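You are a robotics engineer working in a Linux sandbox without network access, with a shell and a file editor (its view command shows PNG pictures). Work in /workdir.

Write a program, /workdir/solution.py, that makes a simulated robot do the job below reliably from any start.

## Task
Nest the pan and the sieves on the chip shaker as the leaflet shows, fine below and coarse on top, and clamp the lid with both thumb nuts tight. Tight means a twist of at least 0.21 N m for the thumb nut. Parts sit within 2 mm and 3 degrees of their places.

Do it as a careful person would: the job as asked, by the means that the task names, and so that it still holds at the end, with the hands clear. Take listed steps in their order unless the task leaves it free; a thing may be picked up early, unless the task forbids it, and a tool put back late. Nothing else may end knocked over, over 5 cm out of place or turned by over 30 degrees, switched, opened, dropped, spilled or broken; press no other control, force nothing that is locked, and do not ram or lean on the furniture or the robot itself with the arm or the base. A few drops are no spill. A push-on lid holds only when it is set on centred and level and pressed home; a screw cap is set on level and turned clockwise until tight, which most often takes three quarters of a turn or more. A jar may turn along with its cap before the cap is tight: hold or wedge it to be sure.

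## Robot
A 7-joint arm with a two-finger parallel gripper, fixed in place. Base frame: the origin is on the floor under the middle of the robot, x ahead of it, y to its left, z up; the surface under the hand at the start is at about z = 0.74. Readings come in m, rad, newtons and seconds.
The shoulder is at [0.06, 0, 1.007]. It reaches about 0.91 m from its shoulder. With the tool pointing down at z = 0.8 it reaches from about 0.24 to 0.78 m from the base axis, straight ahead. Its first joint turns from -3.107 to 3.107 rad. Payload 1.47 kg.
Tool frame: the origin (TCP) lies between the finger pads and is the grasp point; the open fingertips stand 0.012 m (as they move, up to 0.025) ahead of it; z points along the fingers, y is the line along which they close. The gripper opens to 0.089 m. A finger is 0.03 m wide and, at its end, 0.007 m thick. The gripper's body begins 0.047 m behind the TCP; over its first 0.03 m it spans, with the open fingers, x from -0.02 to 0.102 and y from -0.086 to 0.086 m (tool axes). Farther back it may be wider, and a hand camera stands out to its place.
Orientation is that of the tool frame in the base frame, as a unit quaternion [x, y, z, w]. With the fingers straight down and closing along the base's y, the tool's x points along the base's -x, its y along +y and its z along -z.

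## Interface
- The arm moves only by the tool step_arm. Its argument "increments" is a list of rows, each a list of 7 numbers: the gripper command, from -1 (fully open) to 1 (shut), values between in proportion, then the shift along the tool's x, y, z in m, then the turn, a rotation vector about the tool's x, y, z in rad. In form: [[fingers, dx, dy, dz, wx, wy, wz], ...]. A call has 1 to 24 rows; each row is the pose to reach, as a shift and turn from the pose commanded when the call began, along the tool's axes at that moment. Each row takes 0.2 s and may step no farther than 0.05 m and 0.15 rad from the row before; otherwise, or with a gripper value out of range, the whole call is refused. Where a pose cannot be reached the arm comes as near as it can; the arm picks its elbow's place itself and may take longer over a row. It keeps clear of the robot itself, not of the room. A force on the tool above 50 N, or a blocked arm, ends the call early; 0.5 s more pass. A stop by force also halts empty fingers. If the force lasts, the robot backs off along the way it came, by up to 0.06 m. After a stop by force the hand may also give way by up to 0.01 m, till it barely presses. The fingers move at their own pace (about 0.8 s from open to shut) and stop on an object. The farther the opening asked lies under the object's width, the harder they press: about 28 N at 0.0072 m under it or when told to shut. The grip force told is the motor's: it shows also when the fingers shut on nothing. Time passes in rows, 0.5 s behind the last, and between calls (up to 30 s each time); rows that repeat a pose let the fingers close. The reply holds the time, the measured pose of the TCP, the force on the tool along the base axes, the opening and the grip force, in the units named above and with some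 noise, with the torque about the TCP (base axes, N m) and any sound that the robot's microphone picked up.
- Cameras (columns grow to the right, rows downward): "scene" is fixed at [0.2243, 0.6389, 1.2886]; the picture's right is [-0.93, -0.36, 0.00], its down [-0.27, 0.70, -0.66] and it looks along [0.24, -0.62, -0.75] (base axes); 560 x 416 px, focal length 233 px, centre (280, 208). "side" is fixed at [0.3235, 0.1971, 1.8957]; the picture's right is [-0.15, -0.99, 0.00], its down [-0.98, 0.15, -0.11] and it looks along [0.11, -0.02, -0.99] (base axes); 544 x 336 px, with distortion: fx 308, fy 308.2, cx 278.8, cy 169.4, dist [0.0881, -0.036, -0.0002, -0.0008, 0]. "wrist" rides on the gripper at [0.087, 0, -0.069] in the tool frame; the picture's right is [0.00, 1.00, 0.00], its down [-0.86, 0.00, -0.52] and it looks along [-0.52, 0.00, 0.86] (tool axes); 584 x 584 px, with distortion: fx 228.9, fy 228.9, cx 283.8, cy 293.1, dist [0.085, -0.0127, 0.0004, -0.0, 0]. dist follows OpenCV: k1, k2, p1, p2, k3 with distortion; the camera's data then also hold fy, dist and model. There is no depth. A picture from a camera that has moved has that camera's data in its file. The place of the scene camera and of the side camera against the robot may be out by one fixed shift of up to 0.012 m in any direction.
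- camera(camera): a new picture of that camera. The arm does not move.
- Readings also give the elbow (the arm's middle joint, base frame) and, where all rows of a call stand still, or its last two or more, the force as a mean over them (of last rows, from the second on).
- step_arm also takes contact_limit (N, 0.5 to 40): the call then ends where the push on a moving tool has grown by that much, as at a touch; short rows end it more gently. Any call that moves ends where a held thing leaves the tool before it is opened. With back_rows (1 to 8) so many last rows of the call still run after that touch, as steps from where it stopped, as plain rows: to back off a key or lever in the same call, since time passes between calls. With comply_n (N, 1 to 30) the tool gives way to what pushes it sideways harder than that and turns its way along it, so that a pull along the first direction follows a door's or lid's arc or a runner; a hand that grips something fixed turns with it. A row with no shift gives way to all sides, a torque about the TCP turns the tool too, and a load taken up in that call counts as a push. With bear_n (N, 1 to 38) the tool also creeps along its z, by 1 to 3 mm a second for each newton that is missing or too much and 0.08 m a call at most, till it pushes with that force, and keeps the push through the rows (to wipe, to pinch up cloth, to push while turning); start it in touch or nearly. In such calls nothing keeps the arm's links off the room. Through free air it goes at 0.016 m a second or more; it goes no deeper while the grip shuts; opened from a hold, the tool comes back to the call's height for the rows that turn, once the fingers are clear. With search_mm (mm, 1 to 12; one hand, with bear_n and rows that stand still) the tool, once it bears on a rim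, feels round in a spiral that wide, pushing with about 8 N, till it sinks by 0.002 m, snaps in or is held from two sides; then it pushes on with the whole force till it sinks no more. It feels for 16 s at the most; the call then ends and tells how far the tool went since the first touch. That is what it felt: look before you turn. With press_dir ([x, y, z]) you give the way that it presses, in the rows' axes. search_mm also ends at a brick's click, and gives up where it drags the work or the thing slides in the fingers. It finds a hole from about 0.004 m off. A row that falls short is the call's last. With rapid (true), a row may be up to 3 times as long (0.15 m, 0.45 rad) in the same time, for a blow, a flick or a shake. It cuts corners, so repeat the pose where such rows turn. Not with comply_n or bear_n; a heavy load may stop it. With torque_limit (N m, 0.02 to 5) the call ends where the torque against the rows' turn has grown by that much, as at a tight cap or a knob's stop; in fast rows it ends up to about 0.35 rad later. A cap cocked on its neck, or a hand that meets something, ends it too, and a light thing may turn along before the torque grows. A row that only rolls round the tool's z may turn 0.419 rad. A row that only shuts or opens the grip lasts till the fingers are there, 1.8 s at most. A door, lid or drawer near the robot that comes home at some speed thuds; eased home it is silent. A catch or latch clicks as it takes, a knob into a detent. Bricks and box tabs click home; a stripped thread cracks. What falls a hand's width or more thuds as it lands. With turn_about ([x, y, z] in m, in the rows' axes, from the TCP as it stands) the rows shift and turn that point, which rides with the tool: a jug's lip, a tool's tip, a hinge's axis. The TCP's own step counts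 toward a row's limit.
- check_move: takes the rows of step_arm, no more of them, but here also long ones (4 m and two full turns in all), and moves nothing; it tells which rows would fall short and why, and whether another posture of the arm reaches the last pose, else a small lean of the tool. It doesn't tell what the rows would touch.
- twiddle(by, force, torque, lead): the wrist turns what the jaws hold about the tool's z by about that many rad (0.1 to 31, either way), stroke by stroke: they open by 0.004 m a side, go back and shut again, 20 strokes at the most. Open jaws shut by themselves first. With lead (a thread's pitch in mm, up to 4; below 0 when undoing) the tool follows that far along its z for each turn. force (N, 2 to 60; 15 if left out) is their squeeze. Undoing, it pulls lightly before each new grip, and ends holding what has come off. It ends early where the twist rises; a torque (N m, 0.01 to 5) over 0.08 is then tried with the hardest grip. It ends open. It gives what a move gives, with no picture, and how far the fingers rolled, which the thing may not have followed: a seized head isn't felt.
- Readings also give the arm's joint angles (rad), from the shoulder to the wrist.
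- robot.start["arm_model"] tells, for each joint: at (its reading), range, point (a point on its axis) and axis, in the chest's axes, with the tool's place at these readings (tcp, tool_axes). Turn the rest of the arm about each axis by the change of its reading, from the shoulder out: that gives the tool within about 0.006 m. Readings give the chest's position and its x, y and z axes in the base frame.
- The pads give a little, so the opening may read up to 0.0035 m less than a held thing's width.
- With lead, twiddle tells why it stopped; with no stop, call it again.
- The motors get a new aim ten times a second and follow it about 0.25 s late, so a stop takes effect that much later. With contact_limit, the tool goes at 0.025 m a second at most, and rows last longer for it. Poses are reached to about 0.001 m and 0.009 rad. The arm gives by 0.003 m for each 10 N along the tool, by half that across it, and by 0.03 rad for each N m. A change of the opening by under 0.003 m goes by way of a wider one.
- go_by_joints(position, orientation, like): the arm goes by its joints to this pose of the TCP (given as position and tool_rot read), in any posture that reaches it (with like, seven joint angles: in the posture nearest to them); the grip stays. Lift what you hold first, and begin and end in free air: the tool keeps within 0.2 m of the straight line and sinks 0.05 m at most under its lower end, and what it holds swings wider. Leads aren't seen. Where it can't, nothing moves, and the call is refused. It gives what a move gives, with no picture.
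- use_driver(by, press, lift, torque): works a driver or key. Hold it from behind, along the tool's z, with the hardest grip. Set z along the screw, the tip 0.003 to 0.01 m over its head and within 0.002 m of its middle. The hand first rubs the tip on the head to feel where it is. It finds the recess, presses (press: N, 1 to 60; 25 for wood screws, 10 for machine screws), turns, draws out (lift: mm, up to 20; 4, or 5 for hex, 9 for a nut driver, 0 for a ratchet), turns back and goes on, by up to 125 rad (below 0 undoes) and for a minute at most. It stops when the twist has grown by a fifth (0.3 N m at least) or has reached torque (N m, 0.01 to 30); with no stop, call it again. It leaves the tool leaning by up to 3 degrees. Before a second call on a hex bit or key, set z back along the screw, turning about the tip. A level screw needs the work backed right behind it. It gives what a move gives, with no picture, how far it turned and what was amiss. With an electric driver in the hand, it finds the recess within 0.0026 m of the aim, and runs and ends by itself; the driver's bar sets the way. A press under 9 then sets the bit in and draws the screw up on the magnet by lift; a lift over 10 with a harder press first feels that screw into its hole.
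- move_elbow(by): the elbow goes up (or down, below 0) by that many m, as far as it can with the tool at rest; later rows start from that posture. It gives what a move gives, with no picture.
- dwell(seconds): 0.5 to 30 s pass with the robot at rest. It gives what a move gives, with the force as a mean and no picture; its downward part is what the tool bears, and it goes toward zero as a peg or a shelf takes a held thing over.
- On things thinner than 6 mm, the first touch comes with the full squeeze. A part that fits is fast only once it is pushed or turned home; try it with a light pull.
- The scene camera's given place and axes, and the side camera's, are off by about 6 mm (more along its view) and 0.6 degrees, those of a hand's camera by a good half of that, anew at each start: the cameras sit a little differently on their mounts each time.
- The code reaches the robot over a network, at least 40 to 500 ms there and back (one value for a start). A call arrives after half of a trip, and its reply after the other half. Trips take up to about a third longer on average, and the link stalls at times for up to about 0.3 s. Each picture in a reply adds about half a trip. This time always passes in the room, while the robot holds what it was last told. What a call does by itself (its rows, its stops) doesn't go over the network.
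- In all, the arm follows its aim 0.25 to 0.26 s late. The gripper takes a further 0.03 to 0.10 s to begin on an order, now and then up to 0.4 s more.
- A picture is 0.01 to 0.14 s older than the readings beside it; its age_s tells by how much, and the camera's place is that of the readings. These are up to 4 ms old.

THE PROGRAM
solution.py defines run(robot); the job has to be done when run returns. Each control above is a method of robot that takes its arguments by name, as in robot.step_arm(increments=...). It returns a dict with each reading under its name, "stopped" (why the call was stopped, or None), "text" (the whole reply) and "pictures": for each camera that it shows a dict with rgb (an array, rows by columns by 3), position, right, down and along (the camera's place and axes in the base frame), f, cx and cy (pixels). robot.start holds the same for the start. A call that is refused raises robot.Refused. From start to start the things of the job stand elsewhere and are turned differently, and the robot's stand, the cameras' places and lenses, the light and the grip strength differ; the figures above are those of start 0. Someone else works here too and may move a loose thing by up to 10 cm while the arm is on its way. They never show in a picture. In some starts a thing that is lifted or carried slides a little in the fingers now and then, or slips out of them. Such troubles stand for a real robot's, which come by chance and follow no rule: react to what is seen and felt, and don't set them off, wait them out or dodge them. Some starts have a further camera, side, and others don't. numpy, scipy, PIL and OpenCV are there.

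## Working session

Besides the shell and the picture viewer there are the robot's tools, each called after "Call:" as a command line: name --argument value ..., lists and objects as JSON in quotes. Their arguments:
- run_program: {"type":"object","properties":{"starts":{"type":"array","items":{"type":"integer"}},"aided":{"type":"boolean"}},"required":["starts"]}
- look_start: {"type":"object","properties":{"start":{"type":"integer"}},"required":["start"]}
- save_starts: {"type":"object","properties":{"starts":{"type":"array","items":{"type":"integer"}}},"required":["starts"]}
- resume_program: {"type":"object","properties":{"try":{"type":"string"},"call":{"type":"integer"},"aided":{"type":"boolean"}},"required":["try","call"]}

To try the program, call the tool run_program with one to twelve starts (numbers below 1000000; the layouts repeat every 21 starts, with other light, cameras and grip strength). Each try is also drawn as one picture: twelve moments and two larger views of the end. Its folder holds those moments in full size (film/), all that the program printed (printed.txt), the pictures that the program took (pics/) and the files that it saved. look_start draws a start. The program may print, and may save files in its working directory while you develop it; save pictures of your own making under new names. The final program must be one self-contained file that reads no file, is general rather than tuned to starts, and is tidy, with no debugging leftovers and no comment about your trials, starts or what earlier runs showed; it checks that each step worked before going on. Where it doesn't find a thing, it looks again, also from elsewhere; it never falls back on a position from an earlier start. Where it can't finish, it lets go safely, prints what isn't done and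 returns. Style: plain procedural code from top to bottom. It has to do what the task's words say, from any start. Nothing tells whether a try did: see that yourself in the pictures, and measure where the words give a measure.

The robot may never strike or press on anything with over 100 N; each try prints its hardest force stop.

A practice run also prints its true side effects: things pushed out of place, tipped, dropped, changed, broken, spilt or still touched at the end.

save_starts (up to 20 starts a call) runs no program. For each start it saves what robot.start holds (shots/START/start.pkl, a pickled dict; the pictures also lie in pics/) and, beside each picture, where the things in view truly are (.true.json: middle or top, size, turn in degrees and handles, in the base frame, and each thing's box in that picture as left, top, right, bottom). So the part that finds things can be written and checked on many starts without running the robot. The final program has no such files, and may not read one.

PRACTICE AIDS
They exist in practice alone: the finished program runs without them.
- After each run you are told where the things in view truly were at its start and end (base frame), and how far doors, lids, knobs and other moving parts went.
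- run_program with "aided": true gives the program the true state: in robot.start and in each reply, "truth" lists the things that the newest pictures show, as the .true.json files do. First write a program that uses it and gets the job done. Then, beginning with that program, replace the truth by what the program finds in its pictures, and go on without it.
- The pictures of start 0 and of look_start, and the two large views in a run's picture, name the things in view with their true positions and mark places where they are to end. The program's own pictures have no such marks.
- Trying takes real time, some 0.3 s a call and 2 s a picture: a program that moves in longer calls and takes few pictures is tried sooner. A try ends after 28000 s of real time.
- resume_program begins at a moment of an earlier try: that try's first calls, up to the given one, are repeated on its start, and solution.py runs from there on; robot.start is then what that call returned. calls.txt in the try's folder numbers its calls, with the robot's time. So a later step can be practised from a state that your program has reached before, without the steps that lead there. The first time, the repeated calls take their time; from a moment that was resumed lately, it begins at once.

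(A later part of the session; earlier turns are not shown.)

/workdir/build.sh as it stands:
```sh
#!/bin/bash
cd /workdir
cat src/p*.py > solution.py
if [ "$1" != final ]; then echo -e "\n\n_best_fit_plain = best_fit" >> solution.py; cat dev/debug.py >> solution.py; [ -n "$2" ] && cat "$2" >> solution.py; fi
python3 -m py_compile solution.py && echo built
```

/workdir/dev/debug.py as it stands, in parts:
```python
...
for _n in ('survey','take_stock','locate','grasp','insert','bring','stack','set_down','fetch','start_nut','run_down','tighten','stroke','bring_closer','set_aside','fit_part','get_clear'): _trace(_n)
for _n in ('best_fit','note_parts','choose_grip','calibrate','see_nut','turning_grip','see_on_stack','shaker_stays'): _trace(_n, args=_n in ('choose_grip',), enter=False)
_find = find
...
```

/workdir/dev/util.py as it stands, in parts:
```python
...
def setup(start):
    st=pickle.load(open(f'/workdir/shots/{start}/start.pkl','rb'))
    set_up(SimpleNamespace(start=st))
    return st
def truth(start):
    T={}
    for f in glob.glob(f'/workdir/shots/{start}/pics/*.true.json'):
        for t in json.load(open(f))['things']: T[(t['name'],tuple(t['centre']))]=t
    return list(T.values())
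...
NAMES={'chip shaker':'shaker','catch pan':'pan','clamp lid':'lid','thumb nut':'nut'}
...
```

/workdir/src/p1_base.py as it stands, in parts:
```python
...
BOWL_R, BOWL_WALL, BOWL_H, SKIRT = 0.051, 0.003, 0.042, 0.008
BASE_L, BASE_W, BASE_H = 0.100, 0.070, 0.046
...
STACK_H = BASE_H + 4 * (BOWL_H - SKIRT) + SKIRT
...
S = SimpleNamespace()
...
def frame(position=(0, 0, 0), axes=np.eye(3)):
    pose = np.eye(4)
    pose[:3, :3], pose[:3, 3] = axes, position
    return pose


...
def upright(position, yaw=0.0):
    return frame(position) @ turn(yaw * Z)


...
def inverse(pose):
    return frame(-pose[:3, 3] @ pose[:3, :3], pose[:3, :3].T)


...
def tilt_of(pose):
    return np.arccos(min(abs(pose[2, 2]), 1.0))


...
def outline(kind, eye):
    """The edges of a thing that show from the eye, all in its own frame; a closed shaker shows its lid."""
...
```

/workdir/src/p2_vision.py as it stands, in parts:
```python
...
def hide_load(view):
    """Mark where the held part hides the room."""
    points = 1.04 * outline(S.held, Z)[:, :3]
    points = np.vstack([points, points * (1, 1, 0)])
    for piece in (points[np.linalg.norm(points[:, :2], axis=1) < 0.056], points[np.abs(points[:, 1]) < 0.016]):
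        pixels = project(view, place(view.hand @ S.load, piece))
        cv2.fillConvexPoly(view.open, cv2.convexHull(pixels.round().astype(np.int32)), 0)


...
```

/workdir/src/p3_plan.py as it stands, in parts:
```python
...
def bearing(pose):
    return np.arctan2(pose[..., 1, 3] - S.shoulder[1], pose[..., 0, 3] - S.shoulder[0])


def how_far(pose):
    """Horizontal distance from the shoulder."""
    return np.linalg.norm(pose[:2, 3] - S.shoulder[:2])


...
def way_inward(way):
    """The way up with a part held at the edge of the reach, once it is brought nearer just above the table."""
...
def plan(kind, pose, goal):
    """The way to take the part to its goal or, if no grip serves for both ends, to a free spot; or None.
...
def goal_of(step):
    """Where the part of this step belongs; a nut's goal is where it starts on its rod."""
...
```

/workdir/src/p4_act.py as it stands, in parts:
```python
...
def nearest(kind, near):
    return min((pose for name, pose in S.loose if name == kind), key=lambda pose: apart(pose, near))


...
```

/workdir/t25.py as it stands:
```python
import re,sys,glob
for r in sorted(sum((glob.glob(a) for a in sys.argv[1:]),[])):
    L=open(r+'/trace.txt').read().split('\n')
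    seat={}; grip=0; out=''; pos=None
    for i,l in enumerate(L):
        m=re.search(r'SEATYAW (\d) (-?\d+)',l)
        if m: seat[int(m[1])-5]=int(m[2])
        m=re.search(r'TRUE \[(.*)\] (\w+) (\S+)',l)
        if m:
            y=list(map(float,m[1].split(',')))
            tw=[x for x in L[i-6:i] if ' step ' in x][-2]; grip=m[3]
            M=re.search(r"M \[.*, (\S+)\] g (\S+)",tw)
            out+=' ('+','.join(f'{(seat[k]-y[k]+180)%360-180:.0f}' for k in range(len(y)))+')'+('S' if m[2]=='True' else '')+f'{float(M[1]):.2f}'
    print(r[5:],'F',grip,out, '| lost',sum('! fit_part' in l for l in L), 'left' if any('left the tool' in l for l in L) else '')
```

```bash
cd /workdir; cat >> src/p1_base.py <<'E'


def hull_points(kind):
    """Points that span a part, in its own frame."""
    points = outline(kind, Z)[:, :3]
    return np.vstack([points, points * (1, 1, 0)])
E
python3 - <<'E'
def sub(f,a,b):
    s=open(f).read(); assert s.count(a)==1,(f,a,s.count(a)); open(f,'w').write(s.replace(a,b))
sub('src/p2_vision.py','''    points = 1.04 * outline(S.held, Z)[:, :3]
    points = np.vstack([points, points * (1, 1, 0)])
''','''    points = 1.04 * hull_points(S.held)
''')
E
cat > t36.py <<'E'
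# planner with each part shifted by up to 10 cm; also the draw-in
exec(open('dev/util.py').read())
rng=np.random.default_rng(0)
for s in map(int,sys.argv[1:]):
    st=setup(s); T=truth(s)
    P=lambda t:upright((*t['centre'][:2],0.74),np.radians(t['yaw']))
    S.loose=[(NAMES.get(t['name'],t['name']),P(t)) for t in T if t['name']!='chip shaker']
    S.shaker=[P(t) for t in T if t['name']=='chip shaker'][0]
    S.on_table=[p[:2,3] for k,p in S.loose]
    out=f'{s:2d} |'
    t0=time.time()
    for i,kind in enumerate(list(S.left)):
        goal=goal_of(i)
        pose=nearest(kind,goal)
        rest=[x for x in S.loose if x[1] is not pose]
        for d in (0,0.05,0.09):
            b=bearing(pose); p=frame((d*np.cos(b),d*np.sin(b),0))@pose
            if how_far(p)<0.77: continue
            S.loose=rest+[(kind,p)]
            w=plan(kind,p,goal)
            out+=f' {kind[:4]}{how_far(p):.2f}'
            if not w: out+=':FAIL'; continue
            S.loose=rest; S.held=kind; S.load=inverse(w.grip)
            v=way_inward(w); S.held=None
            out+=f":L{tilt_of(w.final):.1f}{'' if w.goal is goal else 'A'}-{100*(how_far(w.final)-how_far(v.final)):.0f}"
        S.loose=rest
        if i<4: S.stack=BASE_H+i*0.034+BOWL_H
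        if i==4: S.lid=frame(STACK_H*Z)
    print(out,f'{time.time()-t0:.1f}s',flush=True)
E
(python3 t36.py 0 1 2 3 4 5 6 7 8 9 10 > /tmp/o1 & python3 t36.py 11 12 13 14 15 16 17 18 19 20 > /tmp/o2; wait); cat /tmp/o1 /tmp/o2
```

```text
 0 | coar0.82:L0.3-11 coar0.86:L0.5-15 2.7s
 1 | pan0.80:L0.2-9 pan0.84:L0.4-15 medi0.77:L0.1-15 medi0.82:L0.3-15 medi0.86:L0.5-15 coar0.80:L0.2-15 nut0.80:L0.5-11 10.4s
 2 | pan0.81:L0.3-4 pan0.85:L0.4-10 medi0.81:L0.3-10 medi0.86:L0.5-14 medi0.90:L0.7-14 coar0.80:L0.2-15 9.2s
 3 | medi0.83:L0.4-15 medi0.88:L0.6-15 medi0.92:L0.8-15 5.5s
 4 | pan0.80:L0.3-11 pan0.84:L0.4-11 fine0.79:L0.2-15 medi0.80:L0.2-15 nut0.78:L0.4-10 7.7s
 5 | pan0.79:L0.2-15 pan0.84:L0.4-15 pan0.88:L0.6-15 medi0.86:L0.5-15 medi0.91:L0.8-15 medi0.95:FAIL coar0.78:L0.2-15 10.8s
 6 | fine0.77:L0.1-15 medi0.81:L0.3-15 medi0.86:L0.5-15 medi0.90:L0.7-15 nut0.77:FAIL nut0.82:FAIL nut0.86:FAIL 10.4s
 7 | fine0.80:L0.3-10 fine0.84:L0.4-3 2.3s
 8 | fine0.79:L0.2-15 medi0.88:L0.6-14 medi0.93:FAIL medi0.97:FAIL 5.5s
 9 | pan0.78:L0.2-15 fine0.80:L0.2-14 medi0.78:L0.2-15 coar0.77:L0.1-14 coar0.81:L0.3-14 7.1s
10 | pan0.80:L0.2-15 fine0.78:L0.2-15 medi0.78:L0.2-14 medi0.83:L0.4-15 medi0.87:L0.6-15 7.5s
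11 | pan0.80:L0.2-11 pan0.85:L0.4-14 pan0.89:L0.6-14 coar0.79:L0.2-15 nut0.79:L0.4-15 7.8s
12 | pan0.84:L0.4-10 pan0.89:FAIL pan0.93:FAIL nut0.80:FAIL nut0.78:L0.4-15 nut0.82:L0.6-15 9.5s
13 | coar0.81:L0.3-15 coar0.85:L0.5-15 3.1s
14 | fine0.82:L0.3-15 fine0.86:L0.5-15 coar0.79:L0.2-15 5.8s
15 | pan0.78:L0.2-14 pan0.82:L0.3-15 3.3s
16 | fine0.78:L0.2-14 fine0.82:L0.3-14 2.9s
17 | fine0.80:L0.2-15 fine0.85:L0.5-15 fine0.89:L0.6-10 4.6s
18 | pan0.80:L0.3-15 pan0.84:L0.4-15 medi0.81:L0.3-15 4.5s
19 | pan0.78:L0.2-14 pan0.83:L0.4-15 pan0.87:L0.6-15 5.0s
20 | coar0.81:L0.3-15 nut0.78:L0.4-14 2.3s
```

```bash
cd /workdir; r=028_start46; grep -E "look [0-9]+ .*(lid|sieve|pan|shaker)|< stack|> stack|start_nut|run_down|> clamp" runs/$r/trace.txt | sed -E "s/ +/ /g; s/thumb nut\[[^]]*\]y[-0-9.]+t[0-9]+//g" | cut -c1-220 | tail -32; cat t26.py
```

```text
 89.8 #48 look 15 fine sieve[0.243, -0.366, 1.006]y89.0t0
 92.4 #50 look 16 fine sieve[0.244, -0.366, 0.86]y89.0t0
 100.1 #55 look 17 fine sieve[0.243, -0.366, 0.841]y89.0t0
 100.1 #55 < stack = <0.2431 -0.3661 0.8199 y-43.2 t0.3>
 117.1 #65 look 20 medium sieve[0.266, -0.676, 0.816]y36.0t0
 120.1 #66 > stack [2]
 122.7 #68 look 21 medium sieve[0.244, -0.366, 1.007]y53.0t0
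 125.0 #70 look 22 medium sieve[0.244, -0.366, 0.894]y53.0t0
 132.9 #75 look 23 fine sieve[0.244, -0.366, 0.841]y89.0t0 medium sieve[0.244, -0.367, 0.875]y53.0t0
 132.9 #75 < stack = <0.2440 -0.3663 0.8541 y-28.1 t0.2>
 148.7 #85 look 26 coarse sieve[0.511, -0.372, 0.816]y-35.0t0
 151.5 #86 > stack [3]
 153.4 #88 look 27 coarse sieve[0.243, -0.366, 1.007]y-63.0t0
 155.5 #90 look 28 coarse sieve[0.243, -0.366, 0.928]y-63.0t0
 163.1 #95 look 29 coarse sieve[0.244, -0.367, 0.909]y-63.0t0
 163.1 #95 < stack = <0.2435 -0.3667 0.8877 y-58.1 t0.2>
 179.2 #106 look 32 clamp lid[0.474, -0.149, 0.81]y65.0t0
 182.1 #107 > stack [4]
 184.0 #109 look 33 clamp lid[0.243, -0.368, 1.009]y-28.0t1
 185.9 #111 look 34 clamp lid[0.243, -0.366, 0.971]y-28.0t1
 194.3 #116 look 35 clamp lid[0.242, -0.366, 0.945]y-28.0t0
 194.3 #116 < stack = <0.2426 -0.3659 0.9301 y151.8 t1.0>
 213.2 #128 > start_nut [5]
 232.1 #138 < start_nut = <0.3069 -0.4000 0.9425 y-129.5 t0.0>
 232.1 #139 > run_down [<0.3069 -0.4000 0.9425 y-129.5 t0.0>]
 342.1 #194 < run_down = <0.3069 -0.4000 0.9357 y-130.8 t0.0>
 346.3 #197 look 41 chip shaker[0.244, -0.366, 0.844]y152.0t0 
 362.4 #207 > start_nut [6]
 381.7 #217 < start_nut = <0.1799 -0.3321 0.9425 y-141.3 t0.0>
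 381.7 #218 > run_down [<0.1799 -0.3321 0.9425 y-141.3 t0.0>]
 498.6 #274 < run_down = <0.1799 -0.3321 0.9357 y-112.6 t0.0>
 498.6 #274 > clamp []
import pickle,glob,sys,numpy as np
names=['catch pan','fine sieve','medium sieve','coarse sieve','clamp lid']
rows=[]
for run in sorted(sum((glob.glob(a) for a in sys.argv[1:]),[])):
    st={}; cur={}
    for f in sorted(glob.glob(f'{run}/v*.pkl')):
        d=pickle.load(open(f,'rb')); T=d['truth']
        if not T: continue
        for t in T: cur[t['name']]=np.array(t['centre'][:2])*1000
        if 'chip shaker' not in cur or any(n not in cur for n in names): continue
        off=np.array([cur[n]-cur['chip shaker'] for n in names]+[cur['chip shaker']])
        if d['S']['lid'] is not None and 'a' not in st: st['a']=off
        if 'tighten' in d['where'] and 'b' not in st: st['b']=off
        st['c']=off
    if 'b' not in st: continue
    fm=lambda o:' '.join(f'{x:.0f},{y:.0f}' for x,y in np.round(o)+0)
    print(run[5:].ljust(12),fm(st['a'][:5]),'| run',fm(st['b']-st['a']),'| tight',fm(st['c']-st['b']))
    rows.append([st['a'],st['b'],st['c']])
R=np.array(rows)
for k,n in enumerate('abc'): print(n,'rms radial',np.sqrt(np.maximum((R[:,k,:5]**2).sum(2).mean(0)-1/3,0)).round(2))
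print('flip run',np.abs(R[:,1]-R[:,0]).mean((0,2)).round(2),'tight',np.abs(R[:,2]-R[:,1]).mean((0,2)).round(2))
```

```bash
cd /workdir; sed -i "s/for _n in ('best_fit','note_parts',/for _n in ('way_inward','best_fit','note_parts',/" dev/debug.py; ./build.sh; python3 t11.py 2 5 6 8 12 | cut -c1-250
```

```text
built
 2 | pan L0.1 c15,12 fine L0.0 c37,14 medi L0.3 c26,20 coar L0.0 c37,40 lid L0.0 c30,29 nut L0.0 c23,15 R3.8 S0.0,3.8 nut L0.0 c16,16 R3.8 S0.0,3.8 6.0s
 5 | pan L0.2 c30,14 fine L0.0 c37,14 medi L0.5 c18,15 coar L0.0 c37,40 lid L0.0 c30,29 nut L0.0 c16,15 R3.8 S0.0,3.8 nut L0.0 c23,16 R3.8 S0.0,3.8 5.7s
 6 | pan L0.0 c37,14 fine L0.0 c33,13 medi L0.3 c26,20 coar L0.0 c37,17 lid L0.0 c30,29 nut FAIL nut L0.0 c23,21 R3.8 S0.0,3.8 7.2s
 8 | pan L0.0 c37,14 fine L0.0 c37,13 medi L0.6 c11,15 coar L0.0 c37,16 lid L0.0 c30,29 nut L0.0 c23,20 R3.8 S0.0,3.8 nut L0.0 c23,20 R3.8 S0.0,3.8 6.1s
12 | pan L0.4 c22,14 fine L0.0 c37,14 medi L0.0 c21,15 coar L0.0 c37,40 lid L0.0 c30,29 nut L0.1 c12,17 R3.8 S0.0,3.8 nut L0.1 c23,16 R3.8 S0.0,3.8 5.7s
```

Call:
run_program --starts '[44,47,50,45,54,59]' --aided true

```text
start 44: the program ran to its end; ended at 778 s after 477 calls; force stops 0; side effects: none; picture: runs/029_start44/film.png
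truly, at the start (base frame, m): chip shaker middle [0.47, -0.367, 0.844], turned 175.0 degrees; catch pan middle [0.649, -0.476, 0.761], turned 88.0 degrees; fine sieve middle [0.603, 0.085, 0.761], turned -95.0 degrees; medium sieve middle [0.503, -0.677, 0.761], turned -3.0 degrees; coarse sieve middle [0.763, -0.075, 0.761], turned -119.0 degrees; clamp lid middle [0.343, -0.129, 0.755], turned 69.0 degrees; thumb nut middle [0.616, -0.311, 0.748], turned -163.0 degrees; thumb nut middle [0.424, -0.537, 0.748], turned -74.0 degrees
truly, at the end (base frame, m): chip shaker middle [0.47, -0.367, 0.844], turned 175.0 degrees; catch pan middle [0.469, -0.368, 0.807], turned -155.0 degrees; fine sieve middle [0.47, -0.367, 0.841], turned -129.0 degrees; medium sieve middle [0.47, -0.368, 0.875], turned 78.0 degrees; coarse sieve middle [0.47, -0.367, 0.909], turned -168.0 degrees; clamp lid middle [0.469, -0.368, 0.945], turned -5.0 degrees; thumb nut middle [0.541, -0.373, 0.944], turned -138.0 degrees; thumb nut middle [0.398, -0.361, 0.944], turned 12.0 degrees; leaflet middle [0.83, -0.416, 0.873], turned -94.0 degrees
Done: the stack is nested and both nuts are tight.
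end t 777.9 views 75 cpu 50

start 47: the program ran to its end; ended at 717 s after 443 calls; force stops 0; side effects: none; picture: runs/029_start47/film.png
truly, at the start (base frame, m): chip shaker middle [0.509, -0.169, 0.844], turned -166.0 degrees; catch pan middle [0.746, -0.393, 0.761], turned 178.0 degrees; fine sieve middle [0.584, 0.0, 0.761], turned -2.0 degrees; medium sieve middle [0.689, -0.59, 0.761], turned -137.0 degrees; coarse sieve middle [0.751, -0.004, 0.761], turned -158.0 degrees; clamp lid middle [0.384, 0.049, 0.755], turned 93.0 degrees; thumb nut middle [0.37, -0.309, 0.748], turned -35.0 degrees; thumb nut middle [0.32, -0.405, 0.748], turned -169.0 degrees
truly, at the end (base frame, m): chip shaker middle [0.509, -0.169, 0.844], turned -166.0 degrees; catch pan middle [0.51, -0.169, 0.807], turned -49.0 degrees; fine sieve middle [0.509, -0.169, 0.841], turned 1.0 degrees; medium sieve middle [0.51, -0.169, 0.875], turned 175.0 degrees; coarse sieve middle [0.51, -0.169, 0.909], turned 170.0 degrees; clamp lid middle [0.509, -0.169, 0.945], turned 14.0 degrees; thumb nut middle [0.579, -0.151, 0.944], turned 73.0 degrees; thumb nut middle [0.439, -0.187, 0.944], turned -77.0 degrees
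Done: the stack is nested and both nuts are tight.
end t 716.5 views 66 cpu 36

start 50: the program ran to its end; ended at 654 s after 418 calls; force stops 0; side effects: none; picture: runs/029_start50/film.png
truly, at the start (base frame, m): chip shaker middle [0.383, -0.402, 0.844], turned 13.0 degrees; catch pan middle [0.641, -0.284, 0.761], turned 140.0 degrees; fine sieve middle [0.739, 0.166, 0.761], turned -25.0 degrees; medium sieve middle [0.727, -0.569, 0.761], turned -114.0 degrees; coarse sieve middle [0.683, -0.06, 0.761], turned -51.0 degrees; clamp lid middle [0.446, 0.041, 0.755], turned -100.0 degrees; thumb nut middle [0.463, -0.19, 0.748], turned 102.0 degrees; thumb nut middle [0.576, -0.146, 0.748], turned 10.0 degrees
truly, at the end (base frame, m): chip shaker middle [0.383, -0.402, 0.844], turned 13.0 degrees; catch pan middle [0.384, -0.402, 0.807], turned -162.0 degrees; fine sieve middle [0.384, -0.402, 0.841], turned -43.0 degrees; medium sieve middle [0.384, -0.402, 0.875], turned -176.0 degrees; coarse sieve middle [0.384, -0.402, 0.909], turned -97.0 degrees; clamp lid middle [0.383, -0.402, 0.945], turned -168.0 degrees; thumb nut middle [0.453, -0.386, 0.944], turned 166.0 degrees; thumb nut middle [0.313, -0.418, 0.944], turned 35.0 degrees
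Done: the stack is nested and both nuts are tight.
end t 653.8 views 64 cpu 33

start 45: the program ran to its end; ended at 1026 s after 535 calls; force stops 0; side effects: none; picture: runs/029_start45/film.png
truly, at the start (base frame, m): chip shaker middle [0.678, -0.291, 0.844], turned 101.0 degrees; catch pan middle [0.397, -0.44, 0.761], turned 130.0 degrees; fine sieve middle [0.635, 0.22, 0.761], turned -12.0 degrees; medium sieve middle [0.643, -0.588, 0.761], turned -147.0 degrees; coarse sieve middle [0.63, -0.011, 0.761], turned 159.0 degrees; clamp lid middle [0.354, -0.014, 0.755], turned -160.0 degrees; thumb nut middle [0.407, -0.218, 0.748], turned 36.0 degrees; thumb nut middle [0.454, -0.136, 0.748], turned 168.0 degrees
truly, at the end (base frame, m): chip shaker middle [0.678, -0.291, 0.844], turned 101.0 degrees; catch pan middle [0.679, -0.291, 0.807], turned 111.0 degrees; fine sieve middle [0.679, -0.292, 0.841], turned -88.0 degrees; medium sieve middle [0.679, -0.292, 0.875], turned -97.0 degrees; coarse sieve middle [0.678, -0.291, 0.909], turned -161.0 degrees; clamp lid middle [0.679, -0.291, 0.945], turned -79.0 degrees; thumb nut middle [0.693, -0.362, 0.944], turned 38.0 degrees; thumb nut middle [0.664, -0.221, 0.944], turned -110.0 degrees; leaflet middle [0.89, -0.311, 0.873], turned -92.0 degrees
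Done: the stack is nested and both nuts are tight.
end t 1025.5 views 76 cpu 47

start 54: the program ran to its end; ended at 824 s after 459 calls; force stops 0; side effects: none; picture: runs/029_start54/film.png
truly, at the start (base frame, m): chip shaker middle [0.552, -0.224, 0.844], turned -170.0 degrees; catch pan middle [0.804, -0.38, 0.761], turned -112.0 degrees; fine sieve middle [0.678, 0.267, 0.761], turned -38.0 degrees; medium sieve middle [0.5, -0.41, 0.761], turned -15.0 degrees; coarse sieve middle [0.732, 0.063, 0.761], turned -17.0 degrees; clamp lid middle [0.484, 0.049, 0.755], turned -23.0 degrees; thumb nut middle [0.701, -0.305, 0.748], turned -42.0 degrees; thumb nut middle [0.576, -0.51, 0.748], turned 31.0 degrees
truly, at the end (base frame, m): chip shaker middle [0.552, -0.224, 0.844], turned -170.0 degrees; catch pan middle [0.553, -0.224, 0.807], turned 4.0 degrees; fine sieve middle [0.553, -0.224, 0.841], turned -56.0 degrees; medium sieve middle [0.552, -0.224, 0.875], turned -5.0 degrees; coarse sieve middle [0.553, -0.224, 0.909], turned -54.0 degrees; clamp lid middle [0.552, -0.225, 0.945], turned -170.0 degrees; thumb nut middle [0.623, -0.212, 0.944], turned 13.0 degrees; thumb nut middle [0.481, -0.236, 0.944], turned 119.0 degrees
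Done: the stack is nested and both nuts are tight.
end t 823.1 views 71 cpu 47

start 59: the program ran to its end; ended at 893 s after 500 calls; force stops 0; side effects: none; picture: runs/029_start59/film.png
truly, at the start (base frame, m): chip shaker middle [0.567, 0.084, 0.844], turned -86.0 degrees; catch pan middle [0.402, 0.113, 0.761], turned -148.0 degrees; fine sieve middle [0.782, 0.343, 0.761], turned 24.0 degrees; medium sieve middle [0.636, -0.294, 0.761], turned -146.0 degrees; coarse sieve middle [0.726, 0.112, 0.761], turned -66.0 degrees; clamp lid middle [0.463, 0.299, 0.755], turned 17.0 degrees; thumb nut middle [0.702, -0.064, 0.748], turned -18.0 degrees; thumb nut middle [0.486, -0.185, 0.748], turned -66.0 degrees
truly, at the end (base frame, m): chip shaker middle [0.567, 0.084, 0.844], turned -86.0 degrees; catch pan middle [0.567, 0.084, 0.807], turned -67.0 degrees; fine sieve middle [0.567, 0.084, 0.841], turned 176.0 degrees; medium sieve middle [0.567, 0.083, 0.875], turned -157.0 degrees; coarse sieve middle [0.567, 0.083, 0.909], turned -48.0 degrees; clamp lid middle [0.568, 0.084, 0.945], turned -86.0 degrees; thumb nut middle [0.562, 0.156, 0.944], turned 89.0 degrees; thumb nut middle [0.572, 0.012, 0.944], turned 37.0 degrees; leaflet middle [0.925, 0.03, 0.873], turned -91.0 degrees
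Done: the stack is nested and both nuts are tight.
end t 892.4 views 84 cpu 53
```

```bash
cd /workdir; for r in runs/029_*; do echo "== $r"; grep -E "way_inward|! grasp|! stack|! start_nut|! bring|! insert|left the tool|heard" $r/trace.txt | sed -E "s/ M \[[^]]*\]//; s/ F \[[^]]*\]//; s/ +/ /g" | cut -c1-170; grep -A5 way_inward $r/trace.txt | grep -E " load |step" | sed -E "s/ M \[[^]]*\]//; s/ +/ /g" | cut -c1-150 | head -6; done; python3 t25.py runs/029* 2>&1 | cut -c1-200 | tail -14
```

```text
== runs/029_start44
 41.5 #20 ! grasp Lost()
 151.2 #91 < way_inward = way(<0.3406 -0.5995 0.7883 y15.0 t17.2 v> c0.032)
 158.8 #95 step 8 <0.3400 -0.6009 1.0288 y14.9 t17.4 v> e [-0.6, -1.4, -0.2] g 0.0001 heard: thud
 158.8 #95 ! grasp Lost()
 178.3 #106 < way_inward = way(<0.2785 -0.5393 0.7887 y-135.0 t11.5 v> c0.036)
 211.7 #128 ! grasp Lost()
 288.4 #180 ! grasp Lost()
 154.6 #92 step 11 <0.3411 -0.6014 0.7891 y15.3 t17.3 v> e [0.5, -1.9, 0.8] F [-0.6, -0.2, -1.6] g 0.0048 
 156.2 #93 step 5 <0.3404 -0.6009 0.8435 y15.3 t17.3 v> e [-0.8, 0.4, -1.1] F [0.1, 0.3, -1.0] g 0.0048 
 156.2 #94 load [-0.0014 0.0488 0.044 ] axis [ 0.0033 0.0009 -1. ] True
 181.8 #107 step 11 <0.2798 -0.5404 0.7887 y-135.0 t11.2 v> e [1.3, -1.1, -0.0] F [0.8, 0.2, -0.5] g 0.0049 
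 183.5 #108 step 5 <0.2796 -0.5397 0.8435 y-134.9 t11.2 v> e [1.1, -0.4, -0.2] F [-0.5, -0.6, 0.4] g 0.0049 
 183.5 #109 load [-0.0012 -0.0485 0.0448] axis [ 0.0162 0.0028 -0.9999] True
== runs/029_start45
 147.6 #76 < way_inward = way(<0.4911 -0.4528 0.7878 y-120.0 t22.9 v> c0.028)
 582.4 #281 step 8 <0.4536 -0.1362 1.0264 y-11.3 t0.1 v> e [-0.8, -0.2, -2.7] g 0.0 stopped in row 8: the held thing left the tool; th heard: thud
 582.4 #281 ! grasp Lost()
 151.4 #77 step 11 <0.4910 -0.4539 0.7883 y-120.0 t22.9 v> e [-0.1, -1.1, 0.5] F [0.0, 0.1, -1.4] g 0.0048 
 153.3 #78 step 5 <0.4922 -0.4517 0.8436 y-120.0 t22.9 v> e [1.1, 1.1, 0.8] F [0.2, -0.6, -0.5] g 0.0048 
 153.3 #79 load [-0.0012 -0.0486 0.0457] axis [ 0.0125 0.0014 -0.9999] True
== runs/029_start47
 46.7 #23 < way_inward = way(<0.5668 -0.3027 0.7870 y-105.0 t11.5 v> c0.033)
 118.1 #69 < way_inward = way(<0.5402 -0.4480 0.7854 y45.0 t28.6 v> c0.024)
 362.4 #216 step 8 <0.3198 -0.4059 0.9889 y-66.1 t1.5 v> e [0.4, -0.6, -38.5] g 0.0001 stopped in row 7: the held thing left the tool; th 
 362.4 #216 ! grasp Lost()
 50.5 #24 step 12 <0.5677 -0.3032 0.7868 y-104.9 t11.5 v> e [0.9, -0.5, -0.2] F [-0.5, -0.3, -1.6] g 0.0049 
 52.1 #25 step 5 <0.5673 -0.3030 0.8420 y-104.9 t11.5 v> e [0.5, -0.3, -0.0] F [0.2, -0.3, -0.4] g 0.0049 
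 52.1 #26 load [-0.0002 -0.0485 0.0435] axis [-0.0018 -0.0008 -1. ] True
 121.8 #70 step 11 <0.5400 -0.4477 0.7859 y45.0 t28.6 v> e [-0.2, 0.3, 0.5] F [0.0, 0.1, -1.6] g 0.0049 
 123.4 #71 step 5 <0.5397 -0.4480 0.8408 y44.9 t28.6 v> e [-0.5, -0.0, 0.4] F [0.1, 0.1, -0.6] g 0.0049 
 123.4 #72 load [0.0005 0.0489 0.0457] axis [ 0.0041 -0.0018 -1. ] True
== runs/029_start50
 109.9 #66 < way_inward = way(<0.6280 -0.3858 0.7867 y30.0 t34.4 v> c0.020)
 113.2 #67 step 11 <0.6276 -0.3863 0.7874 y30.1 t34.2 v> e [-0.4, -0.5, 0.7] F [-0.1, 0.8, -0.4] g 0.0048 
 114.8 #68 step 5 <0.6284 -0.3868 0.8414 y30.0 t34.2 v> e [0.4, -1.0, -0.3] F [-0.6, -0.1, -0.7] g 0.0048 
 114.8 #69 load [-0.0001 0.0484 0.0481] axis [ 0.0066 -0.0056 -1. ] True
== runs/029_start54
 44.9 #20 ! grasp Lost()
 69.0 #33 < way_inward = way(<0.6470 -0.4145 0.7855 y-90.0 t40.1 v> c0.013)
 175.5 #100 step 8 <0.7222 0.1109 1.0265 y14.8 t4.6 v> e [3.0, 1.6, -2.7] g 0.0001 heard: thud
 175.5 #100 ! grasp Lost()
 262.2 #154 ! grasp Lost()
 72.1 #34 step 9 <0.6474 -0.4140 0.7866 y-89.9 t40.0 v> e [0.4, 0.5, 1.1] F [0.1, -0.6, -0.6] g 0.005 
 73.8 #35 step 5 <0.6475 -0.4142 0.8424 y-89.9 t40.0 v> e [0.5, 0.3, 1.9] F [-0.6, 0.1, -0.1] g 0.005 
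 73.8 #36 load [ 0.0004 -0.0486 0.0491] axis [ 0.0074 0.002 -1. ] True
== runs/029_start59
 87.9 #45 < way_inward = way(<0.6003 0.2533 0.7886 y-59.9 t11.5 v> c0.022)
 230.8 #133 step 8 <0.7003 -0.0619 0.9877 y-1.8 t0.4 v> e [-1.1, 2.3, -41.2] g 0.0004 stopped in row 7: the held thing left the tool; th heard: thud
 230.8 #133 ! grasp Lost()
 260.5 #150 step 8 <0.4874 -0.1851 1.0303 y-21.2 t0.1 v> e [1.4, -0.3, 1.4] g 0.0 stopped in row 8: the held thing left the tool; th heard: thud
 260.5 #150 ! grasp Lost()
 283.6 #163 step 8 <0.4872 -0.1858 1.0274 y-19.0 t0.3 v> e [-0.8, 0.4, -1.5] g 0.0 heard: thud
 283.6 #163 ! grasp Lost()
 91.8 #46 step 12 <0.5992 0.2528 0.7888 y-59.9 t11.4 v> e [-1.1, -0.5, 0.2] F [-0.1, -0.5, -1.8] g 0.0048 
 93.5 #47 step 5 <0.6002 0.2536 0.8429 y-59.9 t11.4 v> e [-0.1, 0.3, -0.7] F [-0.3, -0.6, -1.1] g 0.0048 
 93.5 #48 load [ 0.0002 -0.0485 0.0437] axis [-0.0259 0. -0.9997] True
029_start44 F 26.5  (-28,-7)0.05 (-6,-7)0.08 (-6,15)0.10 (15,15)0.18 (15,32)S0.41 (26,32)S0.21 (26,33)S0.18 (26,33)S0.14 (26,33)S0.18 (27,33)S0.13 (27,33)S0.11 (28,33)S0.14 | lost 4 
029_start45 F 22.0  (-26,-6)0.05 (-5,-6)0.09 (-5,15)0.14 (16,15)0.17 (16,29)S0.19 (21,29)S0.17 (21,32)S0.23 (22,32)0.01 (22,32)S0.17 (23,32)S0.22 (22,32)S0.13 (23,32)S0.08 (23,33)S0.18 (24,33)0.04 (24
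029_start47 F 24.3  (-28,-7)-0.01 (-7,-7)0.04 (-7,15)0.05 (15,15)0.04 (15,34)0.11 (34,34)S0.29 (34,44)S0.24 (34,44)S0.11 (34,53)S0.37 (34,53)S0.09 (34,53)S0.21 (34,53)S0.13 (34,54)S0.13 | lost 1 left
029_start50 F 27.8  (-27,-5)0.05 (-5,-5)0.10 (-5,17)0.10 (16,17)0.16 (16,28)S0.30 (32,28)S0.32 (32,30)S0.21 (32,30)S0.18 (32,30)S0.26 (33,30)S0.23 (33,31)S0.20 (33,31)S0.29 | lost 0 
029_start54 F 28.1  (-28,-9)0.08 (-6,-9)0.07 (-6,12)0.14 (15,12)0.15 (15,32)S0.41 (25,32)S0.27 (25,32)S0.26 (29,32)S0.31 (29,32)S0.19 (29,32)S0.13 (29,33)S0.17 (30,33)S0.19 | lost 3 
029_start59 F 28.4  (-29,0)0.10 (-7,0)0.09 (-7,20)0.15 (14,20)0.21 (14,31)S0.38 (23,31)S0.32 (23,32)S0.15 (27,32)S0.20 (27,32)S0.13 (27,32)S0.17 (27,32)S0.21 (28,32)S0.20 | lost 5 left
```

```bash
cd /workdir; ./build.sh final; awk 'length>120 {print FILENAME":"FNR": "length": "$0}' src/*.py; python3 - <<'E'
import re,ast,collections
s=open('solution.py').read(); t=ast.parse(s)
names=collections.Counter(re.findall(r'[A-Za-z_]\w*',s))
tops=[]
for n in t.body:
    if isinstance(n,(ast.FunctionDef,ast.ClassDef)): tops.append(n.name)
    if isinstance(n,ast.Assign):
        for x in ast.walk(n.targets[0]):
            if isinstance(x,ast.Name): tops.append(x.id)
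print('unused',[n for n in tops if names[n]<2])
print('no doc',[n.name for n in t.body if isinstance(n,ast.FunctionDef) and not ast.get_docstring(n) and len(n.body)>2])
print(sorted(set(re.findall(r'S\.(\w+)',s))))
E
python3 -m pyflakes solution.py 2>&1 | head
```

```text
built
src/p2_vision.py:113: 121:     pull = np.column_stack([((project(view, world + 1e-5 * axis) - here) * normals).sum(1) for axis in (X, Y, Z)]) / 1e-5
src/p2_vision.py:174: 125:     grid = np.dstack([*np.meshgrid(camera[0] + offsets, camera[1] + offsets), np.full([len(offsets)] * 2, S.table + height)])
src/p2_vision.py:294: 124:         spots = [spot for spot in view.rings[ring] if kind == 'shaker' or S.shaker is None or apart(spot, S.shaker) > 0.075]
src/p2_vision.py:295: 130:         found += fallen_nuts(view) if kind == 'nut' and S.fallen else filter(None, (sighting(view, kind, spot) for spot in spots))
src/p2_vision.py:296: 125:     votes = [sum(score - SEEN for score, other in found if apart(pose, other) < 0.02) + score / 100 for score, pose in found]
src/p2_vision.py:322: 123:         poses = [nudged(pose, (x, y, change[6], 0, 0, yaw)) for pose, (x, y, yaw) in zip(poses, change[7:].reshape(-1, 3))]
src/p3_plan.py:59: 121:         fixed += [circle(radius, STACK_H + KNOB_H, 12, x) for radius, x in ((KNOB_R, 0), (NUT_R, ROD_X), (NUT_R, -ROD_X))
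src/p3_plan.py:98: 121:     poses = np.array([[final, raised(final, rise)] + [leaned(final, CARRY, lean) for lean in leans] for final in finals])
src/p3_plan.py:146: 124:     """The ways to hold a part: cost and the tool's pose in the part's frame. The steepest only serve to fetch it nearer."""
src/p4_act.py:245: 122:     seen, score = fit_near([look()], kind, pose, 0.006, {'lid': span(0.06, 0.03), 'nut': span(0.17, 0.17)}.get(kind, [0]))
src/p5_setup.py:97: 124:         print(f'Stopped: {reason}. Not done:', ', '.join([*(f'fitting the {kind}' for kind in S.left), 'clamping the lid']))
unused []
no doc ['frame', 'line', 'nut_outline', 'project', 'step', 'do_job']
['ahead', 'aim', 'arm_length', 'at', 'axes', 'fallen', 'gap', 'held', 'index', 'left', 'lid', 'limits', 'load', 'loose', 'mount', 'nuts', 'on_table', 'points', 'reading', 'robot', 'shaker', 'shoulder', 'stack', 'table', 'told_axes', 'tool_at']
python3.13: No module named pyflakes
```

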